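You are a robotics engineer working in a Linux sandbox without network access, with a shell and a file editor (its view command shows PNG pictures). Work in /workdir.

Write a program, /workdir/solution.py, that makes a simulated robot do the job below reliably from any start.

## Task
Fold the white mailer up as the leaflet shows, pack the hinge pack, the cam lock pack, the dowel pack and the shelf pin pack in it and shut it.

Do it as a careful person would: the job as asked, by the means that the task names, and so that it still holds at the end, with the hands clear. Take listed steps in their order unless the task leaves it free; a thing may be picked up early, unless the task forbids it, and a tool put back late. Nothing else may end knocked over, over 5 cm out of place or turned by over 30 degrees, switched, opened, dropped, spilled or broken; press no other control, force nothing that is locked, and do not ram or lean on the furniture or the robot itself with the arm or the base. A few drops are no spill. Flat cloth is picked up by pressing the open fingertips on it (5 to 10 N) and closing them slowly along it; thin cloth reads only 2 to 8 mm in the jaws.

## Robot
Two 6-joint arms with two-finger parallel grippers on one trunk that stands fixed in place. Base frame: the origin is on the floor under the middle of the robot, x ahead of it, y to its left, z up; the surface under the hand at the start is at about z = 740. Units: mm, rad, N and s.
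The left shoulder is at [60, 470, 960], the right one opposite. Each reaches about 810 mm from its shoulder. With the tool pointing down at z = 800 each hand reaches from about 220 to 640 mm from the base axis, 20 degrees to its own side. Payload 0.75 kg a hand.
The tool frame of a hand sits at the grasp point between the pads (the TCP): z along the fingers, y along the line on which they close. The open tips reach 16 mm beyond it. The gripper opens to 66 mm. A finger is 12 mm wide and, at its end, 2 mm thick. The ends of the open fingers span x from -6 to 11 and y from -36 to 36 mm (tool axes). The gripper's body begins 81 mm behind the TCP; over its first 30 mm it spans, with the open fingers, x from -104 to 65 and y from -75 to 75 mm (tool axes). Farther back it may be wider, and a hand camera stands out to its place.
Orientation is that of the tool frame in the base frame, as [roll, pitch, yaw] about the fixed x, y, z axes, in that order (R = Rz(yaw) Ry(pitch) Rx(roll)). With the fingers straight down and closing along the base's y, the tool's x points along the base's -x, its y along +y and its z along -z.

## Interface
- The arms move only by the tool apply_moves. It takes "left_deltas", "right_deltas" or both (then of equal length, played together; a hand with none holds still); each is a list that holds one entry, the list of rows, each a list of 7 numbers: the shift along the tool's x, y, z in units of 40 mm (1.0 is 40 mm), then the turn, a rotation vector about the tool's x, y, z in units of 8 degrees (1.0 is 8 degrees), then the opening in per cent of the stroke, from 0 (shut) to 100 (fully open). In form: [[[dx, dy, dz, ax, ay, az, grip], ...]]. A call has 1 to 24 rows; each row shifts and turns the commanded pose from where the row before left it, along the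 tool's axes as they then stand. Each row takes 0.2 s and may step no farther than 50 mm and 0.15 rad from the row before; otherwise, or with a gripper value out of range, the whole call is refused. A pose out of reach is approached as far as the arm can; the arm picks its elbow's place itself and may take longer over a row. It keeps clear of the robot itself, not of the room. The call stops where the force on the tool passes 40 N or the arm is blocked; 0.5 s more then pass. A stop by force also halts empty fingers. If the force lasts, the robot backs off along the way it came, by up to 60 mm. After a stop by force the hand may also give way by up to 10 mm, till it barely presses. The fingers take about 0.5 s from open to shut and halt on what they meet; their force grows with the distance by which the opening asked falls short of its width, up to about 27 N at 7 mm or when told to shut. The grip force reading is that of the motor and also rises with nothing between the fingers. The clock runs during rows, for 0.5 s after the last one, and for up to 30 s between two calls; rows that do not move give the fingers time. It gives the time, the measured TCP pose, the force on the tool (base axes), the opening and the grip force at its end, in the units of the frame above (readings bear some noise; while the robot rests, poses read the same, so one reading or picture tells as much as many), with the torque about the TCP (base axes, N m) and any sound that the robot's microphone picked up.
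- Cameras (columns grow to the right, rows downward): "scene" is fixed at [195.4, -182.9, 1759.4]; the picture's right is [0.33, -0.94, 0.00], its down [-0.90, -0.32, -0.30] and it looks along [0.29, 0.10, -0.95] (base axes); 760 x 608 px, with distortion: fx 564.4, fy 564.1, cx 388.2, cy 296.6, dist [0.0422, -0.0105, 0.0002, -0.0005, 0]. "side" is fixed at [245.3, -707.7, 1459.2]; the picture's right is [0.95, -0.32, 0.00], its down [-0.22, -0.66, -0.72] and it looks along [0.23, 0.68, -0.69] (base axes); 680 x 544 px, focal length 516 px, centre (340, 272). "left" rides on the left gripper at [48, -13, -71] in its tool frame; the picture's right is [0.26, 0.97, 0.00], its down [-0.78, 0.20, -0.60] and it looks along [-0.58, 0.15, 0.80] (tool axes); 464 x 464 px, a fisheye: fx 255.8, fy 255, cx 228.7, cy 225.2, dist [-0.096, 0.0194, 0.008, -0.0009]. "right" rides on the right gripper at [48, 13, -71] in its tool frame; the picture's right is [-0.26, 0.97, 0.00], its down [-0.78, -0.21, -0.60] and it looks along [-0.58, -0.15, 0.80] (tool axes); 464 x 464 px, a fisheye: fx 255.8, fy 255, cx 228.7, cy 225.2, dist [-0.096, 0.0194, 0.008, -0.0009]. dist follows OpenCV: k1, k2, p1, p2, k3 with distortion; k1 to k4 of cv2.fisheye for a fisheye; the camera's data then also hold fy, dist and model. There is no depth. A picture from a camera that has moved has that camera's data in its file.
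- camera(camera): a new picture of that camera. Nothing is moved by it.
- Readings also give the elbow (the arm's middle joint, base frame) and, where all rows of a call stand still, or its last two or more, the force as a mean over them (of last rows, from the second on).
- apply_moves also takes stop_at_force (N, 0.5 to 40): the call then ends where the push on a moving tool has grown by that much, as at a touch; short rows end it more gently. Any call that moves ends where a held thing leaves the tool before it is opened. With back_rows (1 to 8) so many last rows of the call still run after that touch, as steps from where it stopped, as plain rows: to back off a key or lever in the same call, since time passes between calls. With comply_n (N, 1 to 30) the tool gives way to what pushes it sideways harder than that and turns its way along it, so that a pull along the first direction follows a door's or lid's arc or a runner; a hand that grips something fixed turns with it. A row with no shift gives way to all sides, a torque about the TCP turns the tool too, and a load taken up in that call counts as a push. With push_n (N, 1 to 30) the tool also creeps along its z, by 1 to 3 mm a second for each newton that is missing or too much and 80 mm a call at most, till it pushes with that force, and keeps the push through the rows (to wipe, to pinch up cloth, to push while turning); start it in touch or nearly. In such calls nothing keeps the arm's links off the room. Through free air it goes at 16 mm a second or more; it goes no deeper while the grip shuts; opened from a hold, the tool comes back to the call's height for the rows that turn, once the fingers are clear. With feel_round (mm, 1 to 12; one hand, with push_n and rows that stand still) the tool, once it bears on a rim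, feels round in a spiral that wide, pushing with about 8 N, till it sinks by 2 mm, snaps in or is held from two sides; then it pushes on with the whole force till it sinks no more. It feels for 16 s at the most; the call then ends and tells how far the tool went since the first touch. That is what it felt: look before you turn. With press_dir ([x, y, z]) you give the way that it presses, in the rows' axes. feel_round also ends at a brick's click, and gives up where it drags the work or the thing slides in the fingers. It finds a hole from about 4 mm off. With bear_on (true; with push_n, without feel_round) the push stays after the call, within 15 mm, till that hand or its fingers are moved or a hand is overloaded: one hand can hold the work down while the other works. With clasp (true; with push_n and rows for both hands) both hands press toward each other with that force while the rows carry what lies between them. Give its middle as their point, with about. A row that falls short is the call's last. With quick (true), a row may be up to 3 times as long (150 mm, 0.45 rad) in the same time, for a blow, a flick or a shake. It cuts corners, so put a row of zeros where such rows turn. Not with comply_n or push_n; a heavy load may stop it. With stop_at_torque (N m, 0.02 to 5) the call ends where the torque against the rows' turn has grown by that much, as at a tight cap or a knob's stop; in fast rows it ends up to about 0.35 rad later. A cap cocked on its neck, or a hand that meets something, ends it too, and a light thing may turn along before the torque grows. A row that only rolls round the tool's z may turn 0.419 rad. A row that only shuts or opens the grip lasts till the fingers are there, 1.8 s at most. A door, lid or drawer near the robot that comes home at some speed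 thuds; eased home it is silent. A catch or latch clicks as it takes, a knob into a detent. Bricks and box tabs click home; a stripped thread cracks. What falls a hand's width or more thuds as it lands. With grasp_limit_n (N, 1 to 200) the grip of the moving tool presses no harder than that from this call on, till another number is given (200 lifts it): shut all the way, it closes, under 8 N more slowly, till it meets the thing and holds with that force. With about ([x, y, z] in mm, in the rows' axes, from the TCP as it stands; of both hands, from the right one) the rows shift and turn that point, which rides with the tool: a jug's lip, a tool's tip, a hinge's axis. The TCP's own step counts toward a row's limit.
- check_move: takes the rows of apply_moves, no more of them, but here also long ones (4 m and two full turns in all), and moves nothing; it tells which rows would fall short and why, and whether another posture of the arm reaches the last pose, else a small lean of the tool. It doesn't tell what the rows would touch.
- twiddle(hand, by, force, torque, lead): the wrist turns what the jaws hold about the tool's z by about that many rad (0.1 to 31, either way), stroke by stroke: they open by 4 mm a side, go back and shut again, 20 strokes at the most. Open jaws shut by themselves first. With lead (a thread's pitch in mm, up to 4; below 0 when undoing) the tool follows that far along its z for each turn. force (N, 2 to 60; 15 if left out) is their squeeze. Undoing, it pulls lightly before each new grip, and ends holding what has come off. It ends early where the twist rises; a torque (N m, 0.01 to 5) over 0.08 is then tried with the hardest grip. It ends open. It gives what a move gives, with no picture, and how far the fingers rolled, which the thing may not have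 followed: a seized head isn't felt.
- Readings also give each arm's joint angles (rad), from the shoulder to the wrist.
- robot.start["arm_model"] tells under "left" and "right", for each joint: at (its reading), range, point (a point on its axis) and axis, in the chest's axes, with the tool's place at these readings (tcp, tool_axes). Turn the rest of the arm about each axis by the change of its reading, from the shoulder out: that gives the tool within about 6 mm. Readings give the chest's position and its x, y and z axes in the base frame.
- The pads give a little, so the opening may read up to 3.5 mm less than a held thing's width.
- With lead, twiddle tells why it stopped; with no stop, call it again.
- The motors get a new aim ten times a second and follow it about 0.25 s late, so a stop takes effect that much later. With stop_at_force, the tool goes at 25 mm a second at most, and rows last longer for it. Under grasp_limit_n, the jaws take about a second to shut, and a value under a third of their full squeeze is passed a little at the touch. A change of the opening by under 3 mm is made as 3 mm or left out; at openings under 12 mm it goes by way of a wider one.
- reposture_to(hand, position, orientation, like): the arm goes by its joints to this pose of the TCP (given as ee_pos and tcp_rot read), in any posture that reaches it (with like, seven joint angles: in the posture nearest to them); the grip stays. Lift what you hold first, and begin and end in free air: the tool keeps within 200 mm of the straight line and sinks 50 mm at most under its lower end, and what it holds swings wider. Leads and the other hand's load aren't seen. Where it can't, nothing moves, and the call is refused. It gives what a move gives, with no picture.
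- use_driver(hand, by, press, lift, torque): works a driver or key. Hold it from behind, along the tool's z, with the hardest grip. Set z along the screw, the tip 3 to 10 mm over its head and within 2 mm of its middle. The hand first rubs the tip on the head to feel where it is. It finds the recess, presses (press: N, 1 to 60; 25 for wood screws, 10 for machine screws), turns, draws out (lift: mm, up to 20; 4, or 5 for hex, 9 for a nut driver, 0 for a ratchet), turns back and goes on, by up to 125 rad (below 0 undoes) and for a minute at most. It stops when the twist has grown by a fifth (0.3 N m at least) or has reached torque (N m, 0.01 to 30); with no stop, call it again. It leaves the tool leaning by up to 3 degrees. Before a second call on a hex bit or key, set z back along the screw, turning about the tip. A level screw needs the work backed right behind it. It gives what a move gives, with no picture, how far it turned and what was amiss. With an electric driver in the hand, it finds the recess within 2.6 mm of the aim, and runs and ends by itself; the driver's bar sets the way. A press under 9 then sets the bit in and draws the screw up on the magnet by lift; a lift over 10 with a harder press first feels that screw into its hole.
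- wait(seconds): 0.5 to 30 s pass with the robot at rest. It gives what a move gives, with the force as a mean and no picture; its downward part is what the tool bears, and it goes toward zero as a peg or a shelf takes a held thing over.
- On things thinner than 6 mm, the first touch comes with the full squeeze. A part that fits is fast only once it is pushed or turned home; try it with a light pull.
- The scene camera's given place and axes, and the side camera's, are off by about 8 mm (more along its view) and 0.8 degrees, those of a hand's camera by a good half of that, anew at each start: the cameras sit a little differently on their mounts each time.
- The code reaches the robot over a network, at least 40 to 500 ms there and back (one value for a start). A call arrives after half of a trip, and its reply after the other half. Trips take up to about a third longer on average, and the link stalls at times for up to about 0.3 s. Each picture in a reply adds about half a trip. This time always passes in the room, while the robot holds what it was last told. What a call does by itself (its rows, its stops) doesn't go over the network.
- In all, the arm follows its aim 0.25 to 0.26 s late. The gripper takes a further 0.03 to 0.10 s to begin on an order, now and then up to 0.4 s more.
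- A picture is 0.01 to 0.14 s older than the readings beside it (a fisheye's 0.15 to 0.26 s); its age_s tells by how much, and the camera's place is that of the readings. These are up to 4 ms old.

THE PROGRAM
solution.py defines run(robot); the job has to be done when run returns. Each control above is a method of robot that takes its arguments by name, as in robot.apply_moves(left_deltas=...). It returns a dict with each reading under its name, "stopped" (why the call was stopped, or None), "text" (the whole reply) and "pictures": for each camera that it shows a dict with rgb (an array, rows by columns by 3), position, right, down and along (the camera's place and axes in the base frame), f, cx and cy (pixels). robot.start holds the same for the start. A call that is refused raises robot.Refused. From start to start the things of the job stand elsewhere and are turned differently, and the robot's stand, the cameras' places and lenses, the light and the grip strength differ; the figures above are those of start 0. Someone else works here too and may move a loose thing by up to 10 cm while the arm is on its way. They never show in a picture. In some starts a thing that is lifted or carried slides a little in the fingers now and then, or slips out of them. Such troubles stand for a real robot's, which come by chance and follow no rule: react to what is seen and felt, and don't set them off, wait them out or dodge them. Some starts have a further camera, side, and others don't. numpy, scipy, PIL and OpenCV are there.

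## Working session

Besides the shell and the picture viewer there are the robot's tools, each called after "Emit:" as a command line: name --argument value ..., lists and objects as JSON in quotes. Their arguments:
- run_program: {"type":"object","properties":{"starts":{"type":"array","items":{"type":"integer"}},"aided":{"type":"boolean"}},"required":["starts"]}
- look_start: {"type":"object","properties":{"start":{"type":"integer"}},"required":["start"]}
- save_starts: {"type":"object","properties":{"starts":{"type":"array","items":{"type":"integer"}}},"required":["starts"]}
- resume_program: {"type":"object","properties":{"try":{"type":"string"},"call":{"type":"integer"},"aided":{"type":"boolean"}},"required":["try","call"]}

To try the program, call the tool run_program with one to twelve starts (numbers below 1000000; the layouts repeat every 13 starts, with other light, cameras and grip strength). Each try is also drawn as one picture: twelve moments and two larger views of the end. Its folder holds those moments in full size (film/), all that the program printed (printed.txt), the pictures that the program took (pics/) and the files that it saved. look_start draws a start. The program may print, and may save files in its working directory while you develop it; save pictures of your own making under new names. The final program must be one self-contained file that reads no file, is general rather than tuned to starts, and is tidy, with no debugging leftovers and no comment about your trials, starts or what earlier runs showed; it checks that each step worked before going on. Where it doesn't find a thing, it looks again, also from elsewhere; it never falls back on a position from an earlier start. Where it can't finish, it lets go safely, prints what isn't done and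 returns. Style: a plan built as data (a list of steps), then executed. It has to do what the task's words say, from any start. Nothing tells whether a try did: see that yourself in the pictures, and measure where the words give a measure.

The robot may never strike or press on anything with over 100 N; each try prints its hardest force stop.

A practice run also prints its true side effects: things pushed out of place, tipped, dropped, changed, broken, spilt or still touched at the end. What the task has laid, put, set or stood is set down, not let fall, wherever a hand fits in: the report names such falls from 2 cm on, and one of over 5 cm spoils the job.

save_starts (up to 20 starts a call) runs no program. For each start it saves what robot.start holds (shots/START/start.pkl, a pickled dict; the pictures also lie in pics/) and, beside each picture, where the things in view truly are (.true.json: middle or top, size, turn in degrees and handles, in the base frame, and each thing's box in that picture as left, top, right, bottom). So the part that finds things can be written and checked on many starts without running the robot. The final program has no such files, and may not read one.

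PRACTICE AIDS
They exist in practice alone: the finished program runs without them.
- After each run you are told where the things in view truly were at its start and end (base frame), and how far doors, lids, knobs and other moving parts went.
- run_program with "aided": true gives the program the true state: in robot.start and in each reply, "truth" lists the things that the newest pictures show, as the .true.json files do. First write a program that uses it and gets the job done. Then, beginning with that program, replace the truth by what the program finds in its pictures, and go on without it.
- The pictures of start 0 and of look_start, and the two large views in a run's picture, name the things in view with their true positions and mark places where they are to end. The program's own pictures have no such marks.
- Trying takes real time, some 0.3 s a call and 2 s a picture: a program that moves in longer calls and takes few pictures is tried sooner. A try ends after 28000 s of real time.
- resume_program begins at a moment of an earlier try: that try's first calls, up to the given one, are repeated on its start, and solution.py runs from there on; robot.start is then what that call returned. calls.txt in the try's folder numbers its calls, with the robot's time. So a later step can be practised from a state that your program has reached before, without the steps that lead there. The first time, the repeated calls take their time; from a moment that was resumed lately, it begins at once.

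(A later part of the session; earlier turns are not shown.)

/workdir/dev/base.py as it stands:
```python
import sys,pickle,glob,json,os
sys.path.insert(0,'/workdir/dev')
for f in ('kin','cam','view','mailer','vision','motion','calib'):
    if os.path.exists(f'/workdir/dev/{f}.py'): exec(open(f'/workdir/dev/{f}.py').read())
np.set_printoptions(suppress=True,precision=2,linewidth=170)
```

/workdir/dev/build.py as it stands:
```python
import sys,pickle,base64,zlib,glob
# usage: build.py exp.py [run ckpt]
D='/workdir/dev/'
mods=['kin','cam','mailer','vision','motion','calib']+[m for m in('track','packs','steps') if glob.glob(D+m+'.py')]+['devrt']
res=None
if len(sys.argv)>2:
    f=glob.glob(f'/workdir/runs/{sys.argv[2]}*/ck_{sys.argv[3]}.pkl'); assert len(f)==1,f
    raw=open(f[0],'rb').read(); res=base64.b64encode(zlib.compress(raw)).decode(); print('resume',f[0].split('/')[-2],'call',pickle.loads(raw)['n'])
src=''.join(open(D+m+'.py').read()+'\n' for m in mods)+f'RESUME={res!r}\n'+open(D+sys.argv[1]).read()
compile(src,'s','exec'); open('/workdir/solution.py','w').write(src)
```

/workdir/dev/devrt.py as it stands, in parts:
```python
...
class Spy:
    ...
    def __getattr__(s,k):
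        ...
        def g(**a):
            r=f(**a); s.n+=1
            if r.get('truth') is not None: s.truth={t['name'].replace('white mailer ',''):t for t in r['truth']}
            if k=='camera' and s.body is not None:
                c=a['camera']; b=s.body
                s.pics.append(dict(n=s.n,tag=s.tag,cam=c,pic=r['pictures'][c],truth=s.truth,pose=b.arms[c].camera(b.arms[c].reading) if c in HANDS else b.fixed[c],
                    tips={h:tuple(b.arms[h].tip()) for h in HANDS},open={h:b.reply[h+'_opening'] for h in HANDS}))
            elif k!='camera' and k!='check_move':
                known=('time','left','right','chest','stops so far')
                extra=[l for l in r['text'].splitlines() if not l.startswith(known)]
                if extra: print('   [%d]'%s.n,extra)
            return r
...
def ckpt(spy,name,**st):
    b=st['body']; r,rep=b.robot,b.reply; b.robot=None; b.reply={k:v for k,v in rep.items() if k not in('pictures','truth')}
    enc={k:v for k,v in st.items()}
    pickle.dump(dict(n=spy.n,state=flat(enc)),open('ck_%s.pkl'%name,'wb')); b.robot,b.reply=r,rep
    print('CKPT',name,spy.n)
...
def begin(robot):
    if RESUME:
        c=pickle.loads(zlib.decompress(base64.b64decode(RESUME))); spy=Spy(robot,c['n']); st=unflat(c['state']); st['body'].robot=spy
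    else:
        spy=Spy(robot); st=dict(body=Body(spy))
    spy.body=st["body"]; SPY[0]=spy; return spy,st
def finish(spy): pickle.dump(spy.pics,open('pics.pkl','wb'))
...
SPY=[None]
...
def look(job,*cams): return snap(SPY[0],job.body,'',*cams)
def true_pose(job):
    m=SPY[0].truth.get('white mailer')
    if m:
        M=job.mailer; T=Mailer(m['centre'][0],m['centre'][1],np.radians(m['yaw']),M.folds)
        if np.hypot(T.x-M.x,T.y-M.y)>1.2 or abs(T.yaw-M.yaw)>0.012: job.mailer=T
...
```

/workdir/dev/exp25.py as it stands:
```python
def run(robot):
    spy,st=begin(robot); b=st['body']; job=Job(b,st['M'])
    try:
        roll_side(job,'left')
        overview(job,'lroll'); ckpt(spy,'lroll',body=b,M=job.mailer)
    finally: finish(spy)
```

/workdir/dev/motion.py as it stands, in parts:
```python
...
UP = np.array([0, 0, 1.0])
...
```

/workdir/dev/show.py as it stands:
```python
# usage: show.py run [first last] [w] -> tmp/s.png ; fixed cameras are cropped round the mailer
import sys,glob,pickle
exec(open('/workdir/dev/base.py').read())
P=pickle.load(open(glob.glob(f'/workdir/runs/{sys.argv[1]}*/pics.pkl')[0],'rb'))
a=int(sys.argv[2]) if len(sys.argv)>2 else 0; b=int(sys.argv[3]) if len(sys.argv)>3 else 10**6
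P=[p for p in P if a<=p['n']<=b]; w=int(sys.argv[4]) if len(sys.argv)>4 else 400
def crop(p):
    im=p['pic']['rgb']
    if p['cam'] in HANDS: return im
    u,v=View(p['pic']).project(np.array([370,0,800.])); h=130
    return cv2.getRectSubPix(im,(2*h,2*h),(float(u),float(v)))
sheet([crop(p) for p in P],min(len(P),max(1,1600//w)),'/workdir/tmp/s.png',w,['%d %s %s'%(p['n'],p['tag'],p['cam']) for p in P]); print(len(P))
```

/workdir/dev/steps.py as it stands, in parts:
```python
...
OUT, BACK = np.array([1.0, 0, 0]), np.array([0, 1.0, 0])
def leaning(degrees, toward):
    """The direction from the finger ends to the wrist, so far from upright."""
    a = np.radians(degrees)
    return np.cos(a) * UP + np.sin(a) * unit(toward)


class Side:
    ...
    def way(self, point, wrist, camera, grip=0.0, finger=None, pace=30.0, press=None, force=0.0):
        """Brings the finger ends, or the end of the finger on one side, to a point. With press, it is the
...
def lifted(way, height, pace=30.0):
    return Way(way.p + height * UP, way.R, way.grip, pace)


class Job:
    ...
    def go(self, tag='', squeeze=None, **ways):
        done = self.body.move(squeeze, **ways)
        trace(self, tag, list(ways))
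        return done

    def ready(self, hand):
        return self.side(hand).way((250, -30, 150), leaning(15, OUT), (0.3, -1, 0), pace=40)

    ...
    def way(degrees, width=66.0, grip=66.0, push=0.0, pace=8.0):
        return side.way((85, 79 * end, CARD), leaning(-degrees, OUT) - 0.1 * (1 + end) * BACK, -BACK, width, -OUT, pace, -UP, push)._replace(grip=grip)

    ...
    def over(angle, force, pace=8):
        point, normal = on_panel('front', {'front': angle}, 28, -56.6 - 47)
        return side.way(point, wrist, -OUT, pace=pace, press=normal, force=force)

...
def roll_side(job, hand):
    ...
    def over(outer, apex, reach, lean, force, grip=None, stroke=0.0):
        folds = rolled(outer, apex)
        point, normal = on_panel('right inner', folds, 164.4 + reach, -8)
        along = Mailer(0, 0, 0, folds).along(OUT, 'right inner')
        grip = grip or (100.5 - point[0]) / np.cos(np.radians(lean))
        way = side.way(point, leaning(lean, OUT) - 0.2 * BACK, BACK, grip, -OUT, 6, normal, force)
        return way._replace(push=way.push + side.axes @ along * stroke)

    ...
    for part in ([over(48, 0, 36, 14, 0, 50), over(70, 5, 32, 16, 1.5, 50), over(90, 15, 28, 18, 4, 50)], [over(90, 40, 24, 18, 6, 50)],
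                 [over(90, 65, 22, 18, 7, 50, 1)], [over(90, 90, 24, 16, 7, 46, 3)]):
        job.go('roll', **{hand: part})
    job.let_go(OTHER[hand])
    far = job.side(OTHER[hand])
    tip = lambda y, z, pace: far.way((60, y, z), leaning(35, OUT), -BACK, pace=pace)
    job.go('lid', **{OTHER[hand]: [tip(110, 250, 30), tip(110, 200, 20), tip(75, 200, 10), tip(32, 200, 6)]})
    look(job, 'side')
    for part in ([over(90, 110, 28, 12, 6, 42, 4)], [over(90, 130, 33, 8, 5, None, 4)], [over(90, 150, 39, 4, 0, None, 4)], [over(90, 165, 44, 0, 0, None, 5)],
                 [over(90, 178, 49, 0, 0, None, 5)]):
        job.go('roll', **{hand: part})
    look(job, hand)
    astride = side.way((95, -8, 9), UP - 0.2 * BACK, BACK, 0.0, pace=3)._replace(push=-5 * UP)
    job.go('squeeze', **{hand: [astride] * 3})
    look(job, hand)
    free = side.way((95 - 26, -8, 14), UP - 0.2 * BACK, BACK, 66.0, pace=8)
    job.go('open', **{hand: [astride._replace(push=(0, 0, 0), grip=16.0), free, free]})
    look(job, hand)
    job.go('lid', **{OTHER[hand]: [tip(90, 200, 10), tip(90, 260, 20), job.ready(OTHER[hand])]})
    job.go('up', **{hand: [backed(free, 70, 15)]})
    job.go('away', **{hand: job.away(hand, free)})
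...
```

```bash
cd /workdir; ls shots shots/0 shots/0/pics | head -40; python3 - <<'E'
import json,glob
seen={}
for f in glob.glob('shots/*/pics/*.true.json')+glob.glob('shots/*/*.true.json'):
    d=json.load(open(f))
    for t in (d if isinstance(d,list) else d.get('things',d)):
        if 'mailer' in t['name'] or 'goal' in t['name']: seen.setdefault(t['name'],t)
for k,t in sorted(seen.items()): print(json.dumps(t)[:420])
E
```

```text
shots:
0
1
10
11
12
2
3
4
5
6
7
8
9

shots/0:
pics
start.pkl

shots/0/pics:
000_left.json
000_left.png
000_left.true.json
000_right.json
000_right.png
000_right.true.json
000_scene.json
000_scene.png
000_scene.true.json
000_side.json
000_side.png
000_side.true.json
{"name": "white mailer", "centre": [356.0, -56.0, 741.0], "size": [196.0, 113.0, 3.0], "yaw": -76.0, "tilt": 0, "foot_top_z": [740.0, 743.0], "box": [323, 255, 387, 332]}
{"name": "white mailer back wall", "centre": [380.0, 28.0, 741.0], "moves": "turns", "axis": [-0.6, -0.8, 0.0], "pivot": [356.0, 46.0, 741.0], "now": -0.0, "shut_open": [90.0, 0.0], "box": [333, 217, 470, 283]}
{"name": "white mailer front wall", "centre": [272.0, -76.0, 741.0], "moves": "turns", "axis": [-0.24, 0.97, 0.0], "pivot": [301.0, -69.0, 741.0], "now": 0.0, "shut_open": [90.0, 0.0], "box": [378, 255, 419, 330]}
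{"name": "white mailer inside", "top": [360.0, -55.0, 743.0], "size": [152.0, 86.0], "yaw": -76.0}
{"name": "white mailer left back ear", "centre": [409.0, 81.0, 741.0], "handles": [[401.0, 99.0, 741.0]], "moves": "turns", "axis": [0.97, 0.24, 0.0], "pivot": [417.0, 57.0, 741.0], "now": 0.0, "shut_open": [90.0, 0.0], "box": [292, 330, 322, 355]}
{"name": "white mailer left front ear", "centre": [314.0, 226.0, 741.0], "handles": [[329.0, 239.0, 741.0]], "moves": "turns", "axis": [0.8, -0.6, 0.0], "pivot": [297.0, 207.0, 741.0], "now": -0.0, "shut_open": [90.0, 0.0], "box": [364, 340, 422, 378]}
{"name": "white mailer left inner wall", "centre": [310.0, 132.0, 741.0], "handles": [[305.0, 153.0, 741.0]], "moves": "turns", "axis": [0.97, 0.24, 0.0], "pivot": [317.0, 104.0, 741.0], "now": 0.0, "shut_open": [90.0, 0.0], "box": [325, 360, 389, 393]}
{"name": "white mailer left lid wing", "centre": [454.0, 194.0, 741.0], "handles": [[453.0, 217.0, 741.0]], "moves": "turns", "axis": [0.84, 0.54, 0.0], "pivot": [464.0, 174.0, 741.0], "now": 0.0, "shut_open": [90.0, 0.0], "box": [250, 390, 333, 438]}
{"name": "white mailer left outer wall", "centre": [325.0, 69.0, 741.0], "moves": "turns", "axis": [0.97, 0.24, 0.0], "pivot": [332.0, 40.0, 741.0], "now": -0.0, "shut_open": [90.0, 0.0], "box": [323, 330, 390, 360]}
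{"name": "white mailer left wall top", "centre": [317.0, 101.0, 741.0], "moves": "turns", "axis": [0.97, 0.24, 0.0], "pivot": [318.0, 97.0, 741.0], "now": 0.0, "shut_open": [90.0, 0.0], "box": [325, 357, 388, 362]}
{"name": "white mailer lid", "centre": [447.0, -22.0, 741.0], "moves": "turns", "axis": [-0.6, -0.8, 0.0], "pivot": [403.0, 10.0, 741.0], "now": -0.0, "shut_open": [90.0, 0.0], "box": [304, 180, 441, 255]}
{"name": "white mailer right back ear", "centre": [467.0, -152.0, 741.0], "handles": [[467.0, -172.0, 741.0]], "moves": "turns", "axis": [-0.97, -0.24, 0.0], "pivot": [463.0, -127.0, 741.0], "now": 0.0, "shut_open": [90.0, 0.0], "box": [295, 240, 322, 258]}
{"name": "white mailer right front ear", "centre": [302.0, -192.0, 741.0], "handles": [[311.0, -210.0, 741.0]], "moves": "turns", "axis": [-0.97, -0.24, 0.0], "pivot": [294.0, -168.0, 741.0], "now": -0.0, "shut_open": [90.0, 0.0], "box": [378, 239, 406, 256]}
{"name": "white mailer right inner wall", "centre": [402.0, -243.0, 741.0], "handles": [[407.0, -264.0, 741.0]], "moves": "turns", "axis": [-0.97, -0.24, 0.0], "pivot": [395.0, -215.0, 741.0], "now": 0.0, "shut_open": [90.0, 0.0], "box": [332, 216, 375, 235]}
{"name": "white mailer right lid wing", "centre": [383.0, -110.0, 741.0], "handles": [[381.0, -133.0, 741.0]], "moves": "turns", "axis": [-0.8, 0.6, 0.0], "pivot": [394.0, -91.0, 741.0], "now": 0.0, "shut_open": [90.0, 0.0], "box": [405, 179, 452, 218]}
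{"name": "white mailer right outer wall", "centre": [386.0, -180.0, 741.0], "moves": "turns", "axis": [-0.97, -0.24, 0.0], "pivot": [379.0, -151.0, 741.0], "now": -0.0, "shut_open": [90.0, 0.0], "box": [322, 236, 379, 256]}
{"name": "white mailer right wall top", "centre": [394.0, -212.0, 741.0], "moves": "turns", "axis": [-0.97, -0.24, 0.0], "pivot": [393.0, -208.0, 741.0], "now": 0.0, "shut_open": [90.0, 0.0], "box": [333, 234, 375, 237]}
{"name": "white mailer tuck flap", "centre": [512.0, -70.0, 741.0], "handles": [[527.0, -81.0, 741.0]], "moves": "turns", "axis": [-0.6, -0.8, 0.0], "pivot": [491.0, -55.0, 741.0], "now": -0.0, "shut_open": [90.0, 0.0], "box": [297, 167, 400, 211]}
```

View /workdir/tmp/leaf.png

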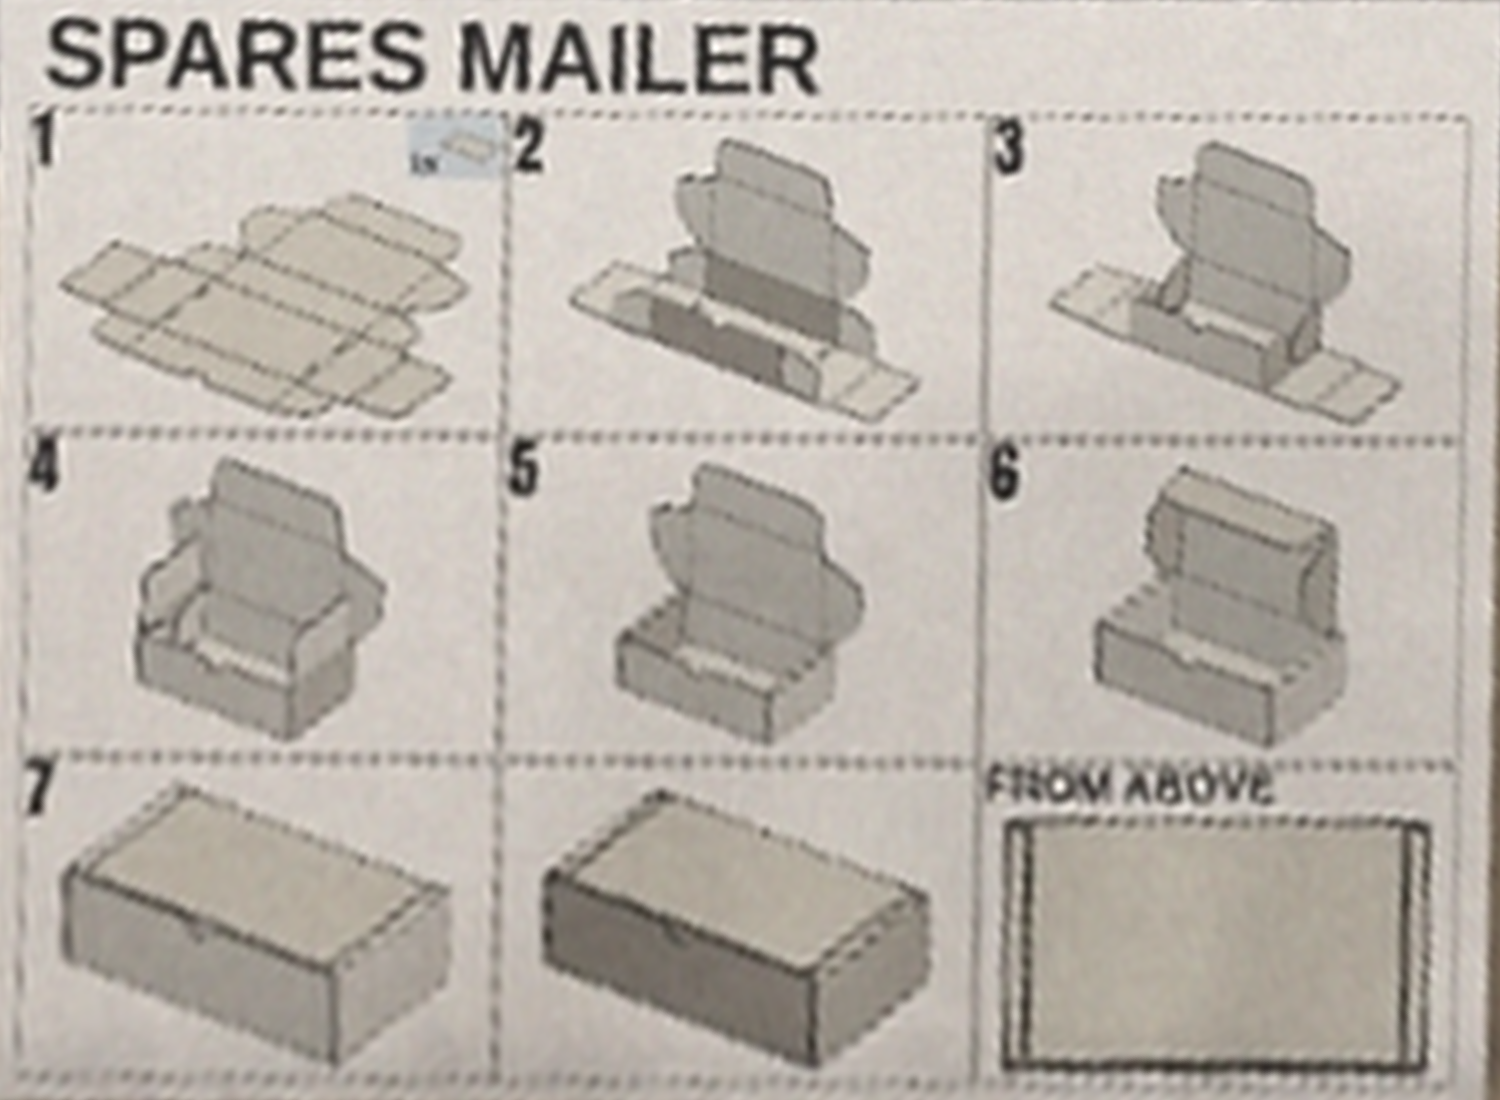

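View /workdir/tmp/blank.png

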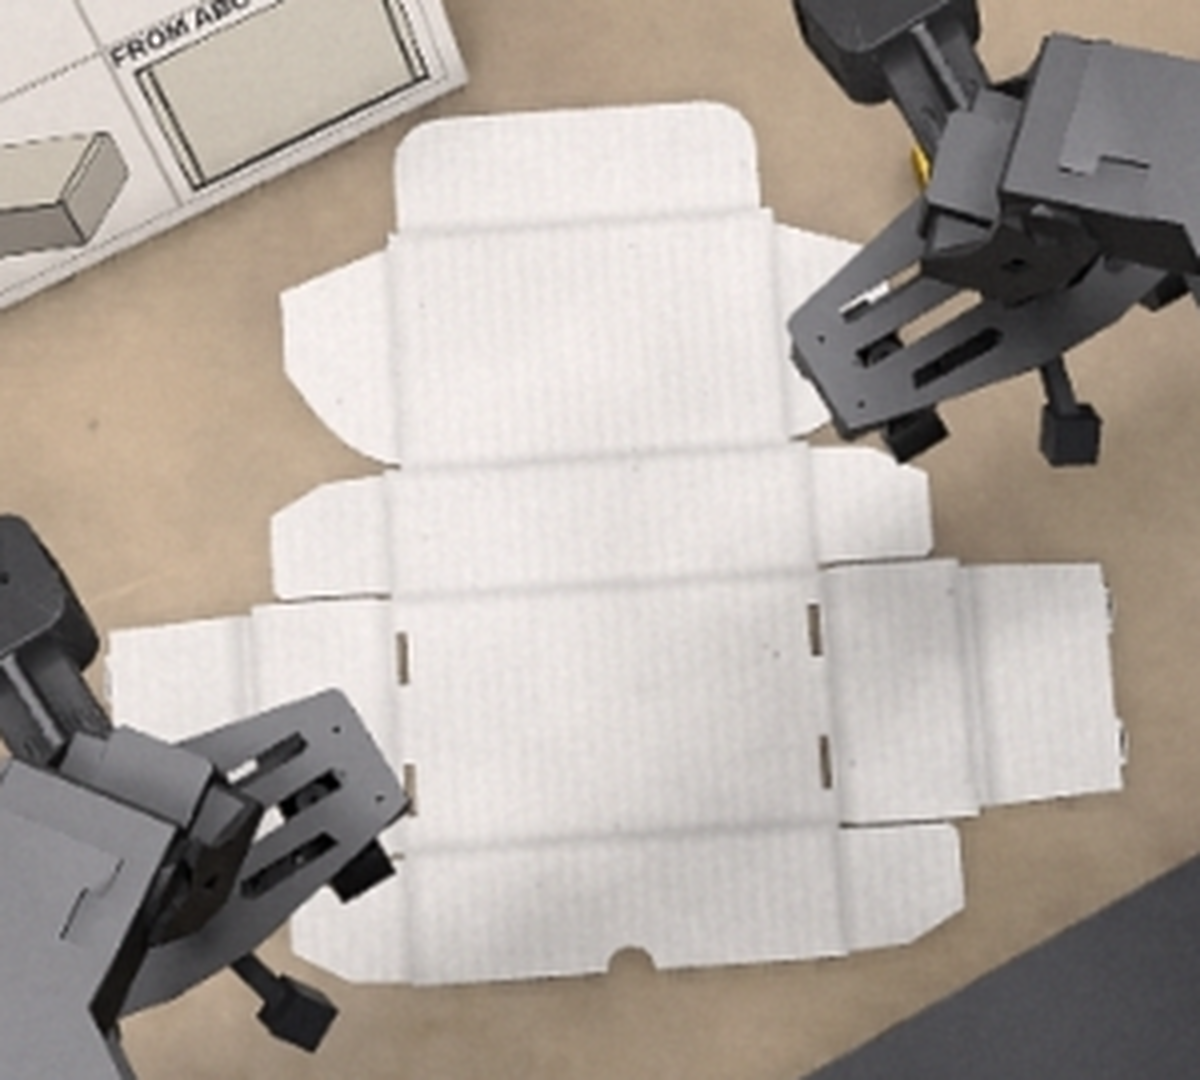

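```bash
cd /workdir; cat > dev/exp26.py <<'E'
def run(robot):
    spy,st=begin(robot); b=st['body']; job=Job(b,st['M'])
    try:
        true_pose(job)
        side=job.side('right')
        w=side.way((215,-10,14),leaning(10,OUT),BACK*-1,66.0,pace=25)
        job.go('over',right=[lifted(w,60),w]); look(job,'right')
        w=side.way((-20,-8,22),leaning(25,(1,-0.5,0)),(-1,0,0),66.0,pace=20)
        job.go('over',right=[job.ready('right'),lifted(w,120),w]); look(job,'right')
        w=side.way((-20,-8,22),leaning(25,(1,-0.8,0)),BACK,40.0,pace=20)
        job.go('over',right=[lifted(w,40),w]); look(job,'right')
        print(b.reply.keys())
    finally: finish(spy)
E
cd dev; python3 build.py exp26.py 044 lroll
```

```text
resume 044_start0 call 230
```

Emit:
resume_program --try "044_start0" --call 230 --aided true

```text
start 0: the program ran to its end; ended at 871 s after 8 calls; force stops 0; side effects: sp mailer front is still touched; sp mailer left side is still touched; sp mailer flap is still touched; picture: runs/046_start0/film.png
truly, at the start (base frame, mm): white mailer middle [339.0, -84.0, 741.0], turned -121.0 degrees; hinge pack middle [683.0, 164.0, 751.0], turned 13.0 degrees; white mailer inside top [342.0, -86.0, 743.0], turned -121.0 degrees; cam lock pack middle [479.0, 331.0, 749.0], turned 121.0 degrees; dowel pack middle [385.0, -405.0, 749.0], turned -13.0 degrees; shelf pin pack middle [567.0, -364.0, 748.0], turned 8.0 degrees; white mailer left front ear middle [329.0, 62.0, 741.0], turned to -0.0 degrees (shut 90.0, open 0.0); white mailer left outer wall middle [406.0, 25.0, 741.0], turned to -0.0 degrees (shut 90.0, open 0.0); white mailer left wall top middle [423.0, 53.0, 741.0], turned to 0.0 degrees (shut 90.0,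 open 0.0); white mailer left inner wall middle [440.0, 81.0, 741.0], turned to 0.0 degrees (shut 90.0, open 0.0); white mailer front wall middle [266.0, -39.0, 741.0], turned to 0.0 degrees (shut 90.0, open 0.0); white mailer right back ear middle [348.0, -231.0, 741.0], turned to 0.0 degrees (shut 90.0, open 0.0); white mailer left back ear middle [474.0, -26.0, 741.0], turned to 0.0 degrees (shut 90.0, open 0.0); white mailer right outer wall middle [272.0, -193.0, 741.0], turned to -0.0 degrees (shut 90.0, open 0.0); white mailer right lid wing middle [428.0, -266.0, 741.0], turned to 0.0 degrees (shut 90.0, open 0.0); white mailer back wall middle [412.0, -129.0, 741.0], turned to -0.0 degrees (shut 90.0, open 0.0)
truly, at the end (base frame, mm): white mailer middle [306.0, 77.0, 741.0], turned 48.0 degrees; hinge pack middle [683.0, 164.0, 751.0], turned 13.0 degrees; white mailer inside top [303.0, 79.0, 743.0], turned 48.0 degrees; cam lock pack middle [479.0, 331.0, 749.0], turned 121.0 degrees; dowel pack middle [385.0, -405.0, 749.0], turned -13.0 degrees; shelf pin pack middle [567.0, -364.0, 748.0], turned 8.0 degrees; white mailer front wall middle [360.0, 28.0, 766.0], turned to 56.5 degrees (shut 90.0, open 0.0); white mailer left front ear middle [277.0, -31.0, 779.0], turned to 80.1 degrees (shut 90.0, open 0.0); white mailer right lid wing middle [344.0, 189.0, 835.0], turned to 0.7 degrees (shut 90.0, open 0.0); white mailer tuck flap middle [317.0, 67.0, 870.0], turned to 59.2 degrees (shut 90.0, open 0.0); white mailer right front ear middle [410.0, 115.0, 779.0], turned to 80.7 degrees (shut 90.0, open 0.0); white mailer left inner wall middle [236.0, 0.0, 807.0], turned to 62.6 degrees (shut 90.0, open 0.0); white mailer left outer wall middle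 [229.0, -9.0, 766.0], turned to 55.7 degrees (shut 90.0, open 0.0); white mailer lid middle [271.0, 109.0, 834.0], turned to 70.1 degrees (shut 90.0, open 0.0); white mailer right back ear middle [338.0, 184.0, 778.0], turned to 76.8 degrees (shut 90.0, open 0.0); white mailer left wall top middle [218.0, -20.0, 794.0], turned to 41.8 degrees (shut 90.0, open 0.0)
truly, parts that move: white mailer left front ear turns from 90 (shut) to 0 (open) degrees: -0 at the start, -0 to 89.5 on the way, 80.1 at the end; white mailer left outer wall turns from 90 (shut) to 0 (open) degrees: -0 at the start, -0 to 89.8 on the way, 55.7 at the end; white mailer left wall top turns from 90 (shut) to 0 (open) degrees: 0 at the start, 0 to 69.5 on the way, 41.8 at the end; white mailer left inner wall turns from 90 (shut) to 0 (open) degrees: 0 at the start, 0 to 109.1 on the way, 62.6 at the end; white mailer front wall turns from 90 (shut) to 0 (open) degrees: 0 at the start, 0 to 92.3 on the way, 56.5 at the end; white mailer right back ear turns from 90 (shut) to 0 (open) degrees: 0 at the start, 0 to 76.9 on the way, 76.8 at the end; white mailer left back ear turns from 90 (shut) to 0 (open) degrees: 0 at the start, 0 to 0 on the way, 0 at the end; white mailer right outer wall turns from 90 (shut) to 0 (open) degrees: -0 at the start, -0 to 1 on the way, 0 at the end
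231 over | r [217.6 -10.2  13.2] e[ 2.6 -0.2 -0.8] F[-0.3 -0.   1.2] o66  M[371.0, -3.0, 741.0] -91.0 t0 lfe=90 low=90 lwt=70 rbe=77 rfe=81 rlw=1
234 over | r [-24.8  -8.5  29.4] e[-4.8 -0.5  7.4] F[-0.9 -0.9  5.2] o66  M[398.0, 6.0, 772.0] -87.0 t33 bw=49 fw=92 lfe=88 liw=66 low=57 lwt=38 lid=94 rfe=81 row=1 tf=74
237 over | r [-19.5  -0.6  30.2] e[0.5 7.4 8.2] F[4.2 1.7 7.6] o41  M[306.0, 77.0, 741.0] 48.0 t0 fw=57 lfe=80 liw=63 low=56 lwt=42 lid=70 rbe=77 rfe=81 rlw=1 tf=60
dict_keys(['stopped', 'text', 'time', 'left_ee_pos', 'left_tcp_rot', 'left_ft_force', 'left_torque', 'left_opening', 'left_grip_force', 'left_joint angles', 'left_elbow', 'right_ee_pos', 'right_tcp_rot', 'right_ft_force', 'right_torque', 'right_opening', 'right_grip_force', 'right_joint angles', 'right_elbow', "right joints allow a turn about the tool's z of", 'chest position', 'chest axes', 'truth', 'pictures'])
```

```bash
cd /workdir; python3 dev/show.py 046 0 999 800
```

```text
3
```

View /workdir/tmp/s.png

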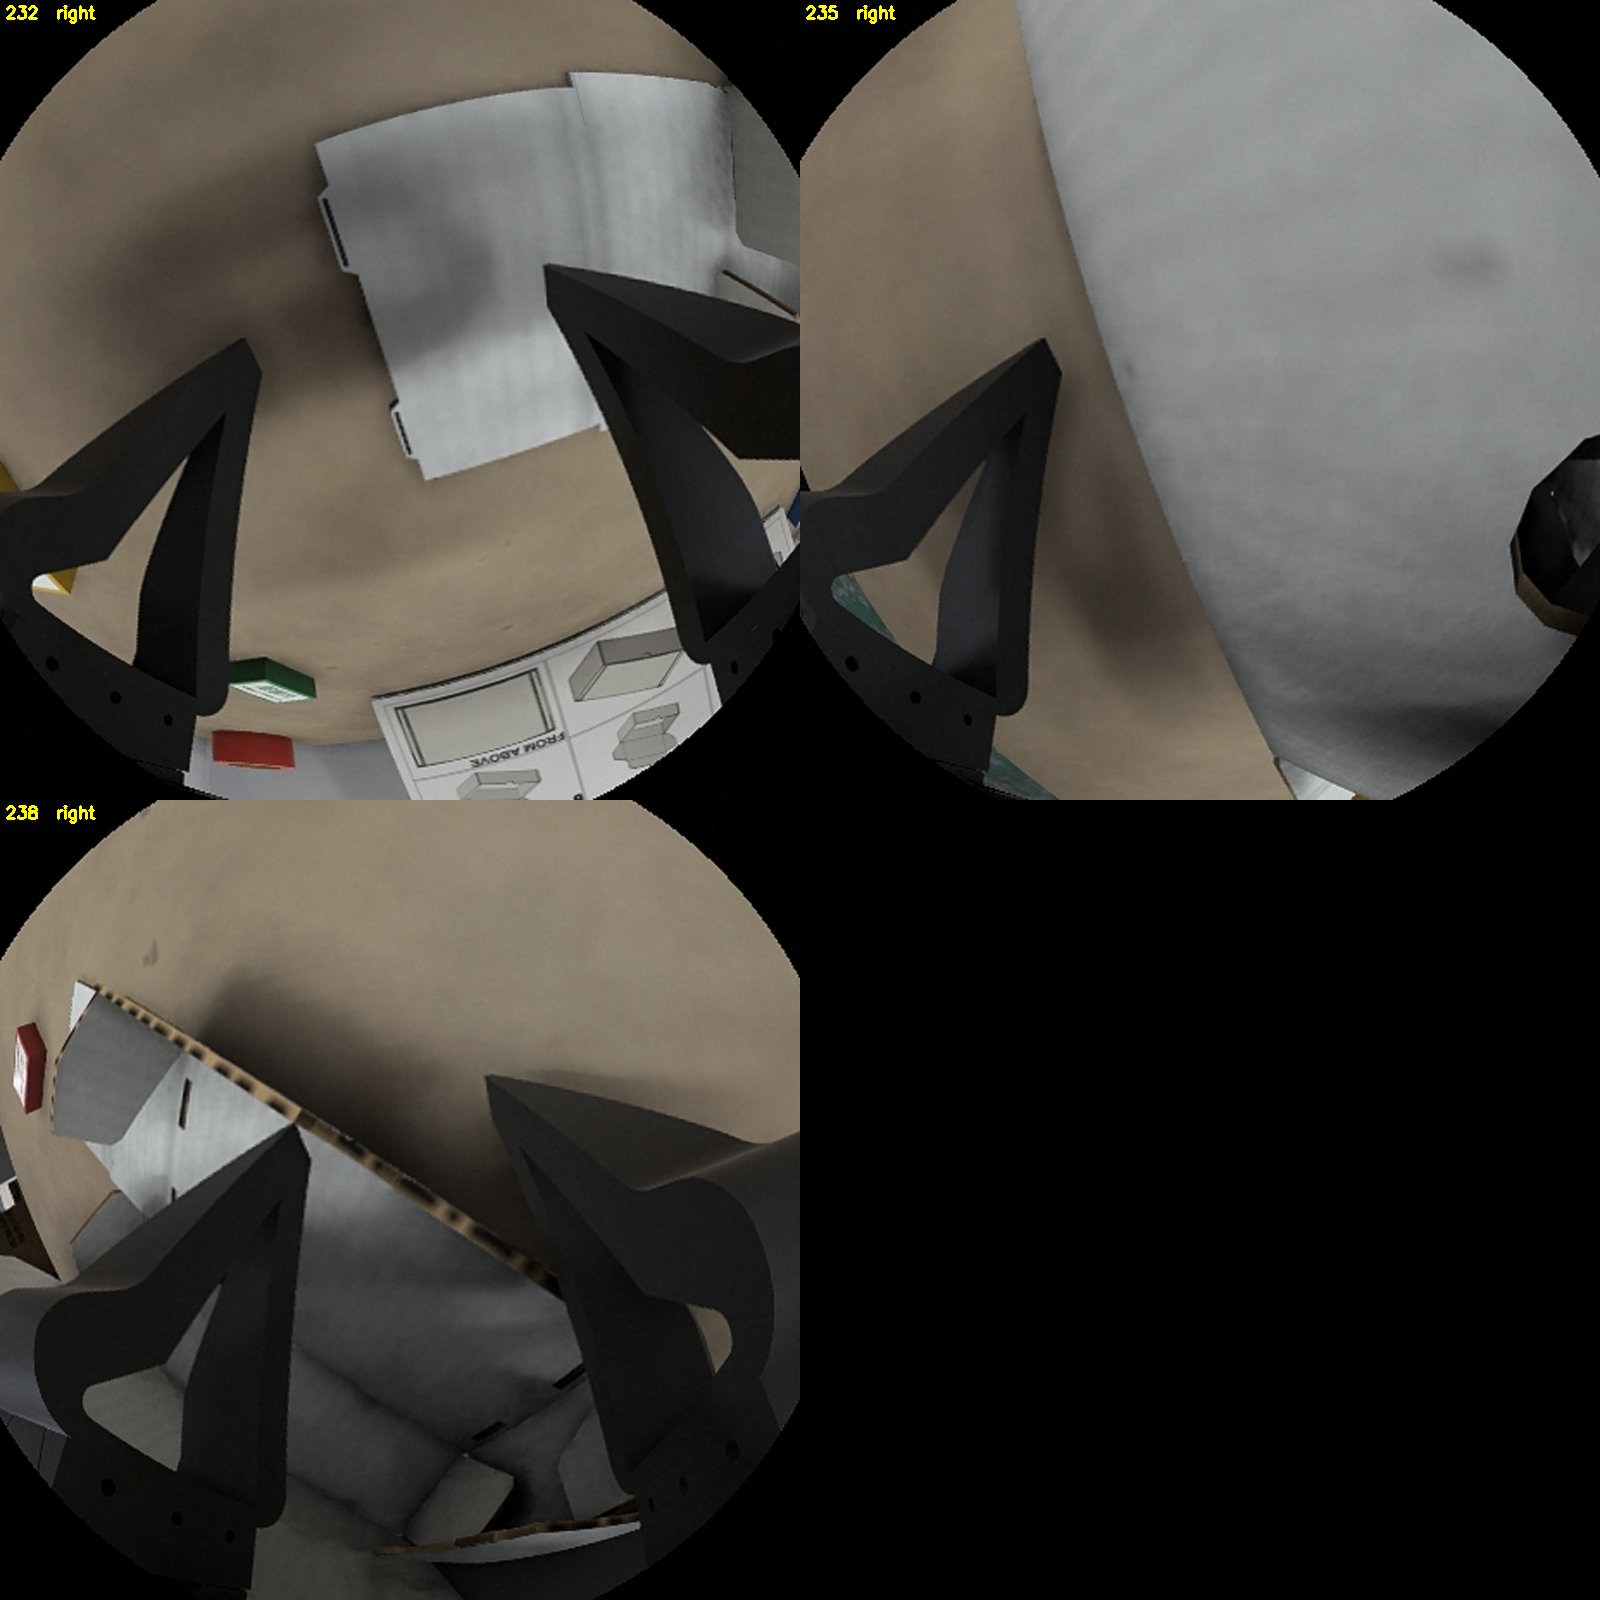

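```bash
cd /workdir; python3 - <<'E'
s=open('dev/devrt.py').read()
old=s[s.index("                known=("):s.index("                if extra:")]
s=s.replace(old,"""                import re
                extra=[l for l in r['text'].splitlines() if not re.match(r"^(time|(left|right)_(ee_pos|tcp_rot|ft_force|torque|opening|grip_force|joint angles|elbow)|(left|right) joints allow a turn about the tool's z of|chest position|chest axes|stops so far): [-0-9.,\\[\\] e]*$",l)]
""")
open('dev/devrt.py','w').write(s)
s=open('dev/steps.py').read()
s=s.replace("""    for part in ([over(90, 110, 28, 12, 6, 42, 4)]""","""    ckpt(SPY[0], 'mid', body=job.body, M=job.mailer)
    for part in ([over(90, 110, 28, 12, 6, 42, 4)]""")
s=s.replace("""[over(90, 165, 44, 0, 0, None, 5)],
                 [over(90, 178, 49, 0, 0, None, 5)]):""","""[over(90, 165, 44, 0, 0, None, 5)],
                 [over(90, 170, 47, 0, 0, None, 8)], [over(90, 174, 49, 0, 0, None, 12)], [over(90, 178, 51, 0, 0, None, 16)]):""")
s=s.replace("._replace(push=-5 * UP)","._replace(push=-18 * UP)")
open('dev/steps.py','w').write(s)
E
cd dev; python3 build.py exp25.py 041 lside
```

```text
resume 041_start0 call 200
```

Emit:
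resume_program --try "041_start0" --call 200 --aided true

```text
start 0: the program ran to its end; ended at 854 s after 32 calls; force stops 0; side effects: none; picture: runs/047_start0/film.png
truly, at the start (base frame, mm): white mailer middle [339.0, -84.0, 741.0], turned -121.0 degrees; hinge pack middle [683.0, 164.0, 751.0], turned 13.0 degrees; white mailer inside top [342.0, -86.0, 743.0], turned -121.0 degrees; cam lock pack middle [479.0, 331.0, 749.0], turned 121.0 degrees; dowel pack middle [385.0, -405.0, 749.0], turned -13.0 degrees; shelf pin pack middle [567.0, -364.0, 748.0], turned 8.0 degrees; white mailer left front ear middle [329.0, 62.0, 741.0], turned to -0.0 degrees (shut 90.0, open 0.0); white mailer left outer wall middle [406.0, 25.0, 741.0], turned to -0.0 degrees (shut 90.0, open 0.0); white mailer left wall top middle [423.0, 53.0, 741.0], turned to 0.0 degrees (shut 90.0, open 0.0); white mailer left inner wall middle [440.0, 81.0, 741.0], turned to 0.0 degrees (shut 90.0, open 0.0); white mailer front wall middle [266.0, -39.0, 741.0], turned to 0.0 degrees (shut 90.0, open 0.0); white mailer right back ear middle [348.0, -231.0, 741.0], turned to 0.0 degrees (shut 90.0, open 0.0); white mailer left back ear middle [474.0, -26.0, 741.0], turned to 0.0 degrees (shut 90.0, open 0.0); white mailer right outer wall middle [272.0, -193.0, 741.0], turned to -0.0 degrees (shut 90.0, open 0.0); white mailer right lid wing middle [428.0, -266.0, 741.0], turned to 0.0 degrees (shut 90.0, open 0.0); white mailer back wall middle [412.0, -129.0, 741.0], turned to -0.0 degrees (shut 90.0, open 0.0)
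truly, at the end (base frame, mm): white mailer middle [372.0, -1.0, 741.0], turned -91.0 degrees; hinge pack middle [683.0, 164.0, 751.0], turned 13.0 degrees; white mailer inside top [376.0, -1.0, 743.0], turned -91.0 degrees; cam lock pack middle [479.0, 331.0, 749.0], turned 121.0 degrees; dowel pack middle [385.0, -405.0, 749.0], turned -13.0 degrees; shelf pin pack middle [567.0, -364.0, 748.0], turned 8.0 degrees; white mailer right lid wing middle [415.0, -111.0, 855.0], turned to 0.7 degrees (shut 90.0, open 0.0); white mailer left lid wing middle [421.0, 106.0, 855.0], turned to 0.0 degrees (shut 90.0, open 0.0); white mailer right inner wall middle [367.0, -194.0, 742.0], turned to -0.0 degrees (shut 90.0, open 0.0); white mailer right wall top middle [368.0, -162.0, 742.0], turned to 0.1 degrees (shut 90.0, open 0.0); white mailer left wall top middle [374.0, 95.0, 802.0], turned to 68.2 degrees (shut 90.0, open 0.0); white mailer right front ear middle [334.0, -99.0, 773.0], turned to 80.9 degrees (shut 90.0, open 0.0); white mailer right outer wall middle [368.0, -129.0, 742.0], turned to 0.1 degrees (shut 90.0, open 0.0); white mailer left outer wall middle [374.0, 98.0, 771.0], turned to 89.2 degrees (shut 90.0, open 0.0); white mailer left front ear middle [339.0, 95.0, 773.0], turned to 89.4 degrees (shut 90.0, open 0.0); white mailer right back ear middle [401.0, -102.0, 769.0], turned to 76.9 degrees (shut 90.0, open 0.0)
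truly, parts that move: white mailer left front ear turns from 90 (shut) to 0 (open) degrees: -0 at the start, -0 to 98.5 on the way, 89.4 at the end; white mailer left outer wall turns from 90 (shut) to 0 (open) degrees: -0 at the start, -0 to 91.6 on the way, 89.2 at the end; white mailer left wall top turns from 90 (shut) to 0 (open) degrees: 0 at the start, 0 to 80.4 on the way, 68.2 at the end; white mailer left inner wall turns from 90 (shut) to 0 (open) degrees: 0 at the start, 0 to 108.9 on the way, 62.8 at the end; white mailer front wall turns from 90 (shut) to 0 (open) degrees: 0 at the start, 0 to 82.7 on the way, 82.7 at the end; white mailer right back ear turns from 90 (shut) to 0 (open) degrees: 0 at the start, 0 to 77.3 on the way, 76.9 at the end; white mailer left back ear turns from 90 (shut) to 0 (open) degrees: 0 at the start, 0 to 99.7 on the way, 89.5 at the end; white mailer right outer wall turns from 90 (shut) to 0 (open) degrees: -0 at the start, -0 to 0.2 on the way, 0.1 at the end
fe=81
210 let go | r [251.2 -29.8 150.1] e[1.2 0.2 0.1] F[ 1.8 -5.2 -0.7] o0  M[373.0, -5.0, 741.0] -89.0 t0 bw=76 fw=81 lbe=100 lfe=94 liw=33 low=91 lwt=64 lid=8
211 lid | r [ 61.   34.5 198.9] e[ 1.   2.5 -1.1] F[-3.9  5.  -1.1] o0  M[371.0, -6.0, 742.0] -90.0 t0 fw=81 lbe=90 lfe=93 liw=31 low=90 lwt=68 lid=10 rlw=1
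CKPT mid 212
213 roll | l [-88.  -12.6  43.6] e[-3.2 -4.6 -6.1] F[-2.1 -1.6  4.2] o42  M[370.0, -6.0, 741.0] -91.0 t0 fw=82 lbe=89 lfe=89 liw=47 low=88 lwt=79 lid=10 rlw=1
214 roll | l [-88.7 -12.9  31.5] e[-6.3 -4.9 -7.6] F[-3.1 -2.7  2.9] o36  M[370.0, 0.0, 741.0] -91.0 t0 bw=91 fw=82 lbe=89 lfe=89 liw=61 low=88 lwt=80 rlw=1
215 roll | l [-85.4 -10.1  25.7] e[-0.2 -2.1 -1.5] F[-6.  -2.9  3.6] o30  M[371.0, -4.0, 741.0] -92.0 t0 bw=91 fw=82 lbe=89 lfe=89 liw=70 low=88 lwt=80 rlw=1
216 roll | l [-91.5 -11.1  15. ] e[-2.2 -3.1 -4.1] F[-3.7 -1.7  2.3] o22  M[370.0, -2.0, 741.0] -92.0 t0 bw=91 fw=83 lbe=90 lfe=89 liw=88 low=89 lwt=78 rlw=1
   [217] ['stopped in row 1 (left hand): the held thing left the tool; the commanded pose is now the measured one']
217 roll | l [-94.4 -13.4   5.7] e[0. 0. 0.] F[1.7 2.  0.9] o19  M[371.0, -4.0, 741.0] -90.0 t0 fw=83 lbe=90 lfe=90 liw=108 low=90 lwt=70 lid=9 rlw=1
218 roll | l [-95.6 -16.4   3.3] e[-3.1 -8.4 -9.3] F[ 1.5 -0.2  2.9] o16  M[371.0, -4.0, 741.0] -90.0 t0 fw=83 lbe=90 lfe=90 liw=108 low=90 lwt=70 lid=9 rlw=1
219 roll | l [-95.5 -16.4   2.3] e[-1.2 -8.4 -8. ] F[ 3.6  1.9 15.4] o12  M[371.0, -3.0, 741.0] -90.0 t0 fw=83 lbe=90 lfe=90 liw=108 low=90 lwt=70 lid=9 rlw=1
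   [221] ['left_mean force: [-1.42, -1.09, 20.44]', 'right_mean force: [0.03, -0.21, 0.26]']
221 squeeze | l [-96.3 -16.6   2.7] e[-1.3 -8.6 -6.3] F[ 2.3  0.2 19.7] o9  M[371.0, -3.0, 741.0] -90.0 t0 fw=83 lbe=90 lfe=90 liw=109 low=90 lwt=71 lid=9 rlw=1
223 open | l [-71.3  -7.7  11.4] e[-2.3  0.3 -2.6] F[-5.7 -3.6  1.5] o66  M[372.0, -1.0, 741.0] -92.0 t0 bw=91 fw=83 lbe=90 lfe=89 liw=63 low=90 lwt=69 rlw=1
225 lid | r [249.  -31.  149.5] e[-1.  -1.  -0.5] F[-2.5  3.9 -0.4] o0  M[372.0, -1.0, 741.0] -92.0 t0 bw=91 fw=83 lbe=90 lfe=89 liw=63 low=89 lwt=68 lid=8 rfe=81
226 up | l [-70.  -20.7  81.9] e[-1.   1.  -0.7] F[-1.9 -0.3 -2.9] o66  M[372.0, -1.0, 741.0] -91.0 t0 bw=91 fw=83 lbe=90 lfe=89 liw=63 low=89 lwt=68 lid=8
228 away | l [-250.3  -30.   152.2] e[-0.3  0.   2.2] F[ 2.9  4.2 -0.6] o0  M[372.0, -1.0, 741.0] -91.0 t0 lfe=89 low=89 lwt=68 rbe=77 rfe=81 rlw=1
lroll M[372.0, -1.0, 741.0] -91.0 t0 lwt=68 rfe=81 rlw=1
CKPT lroll 232
```

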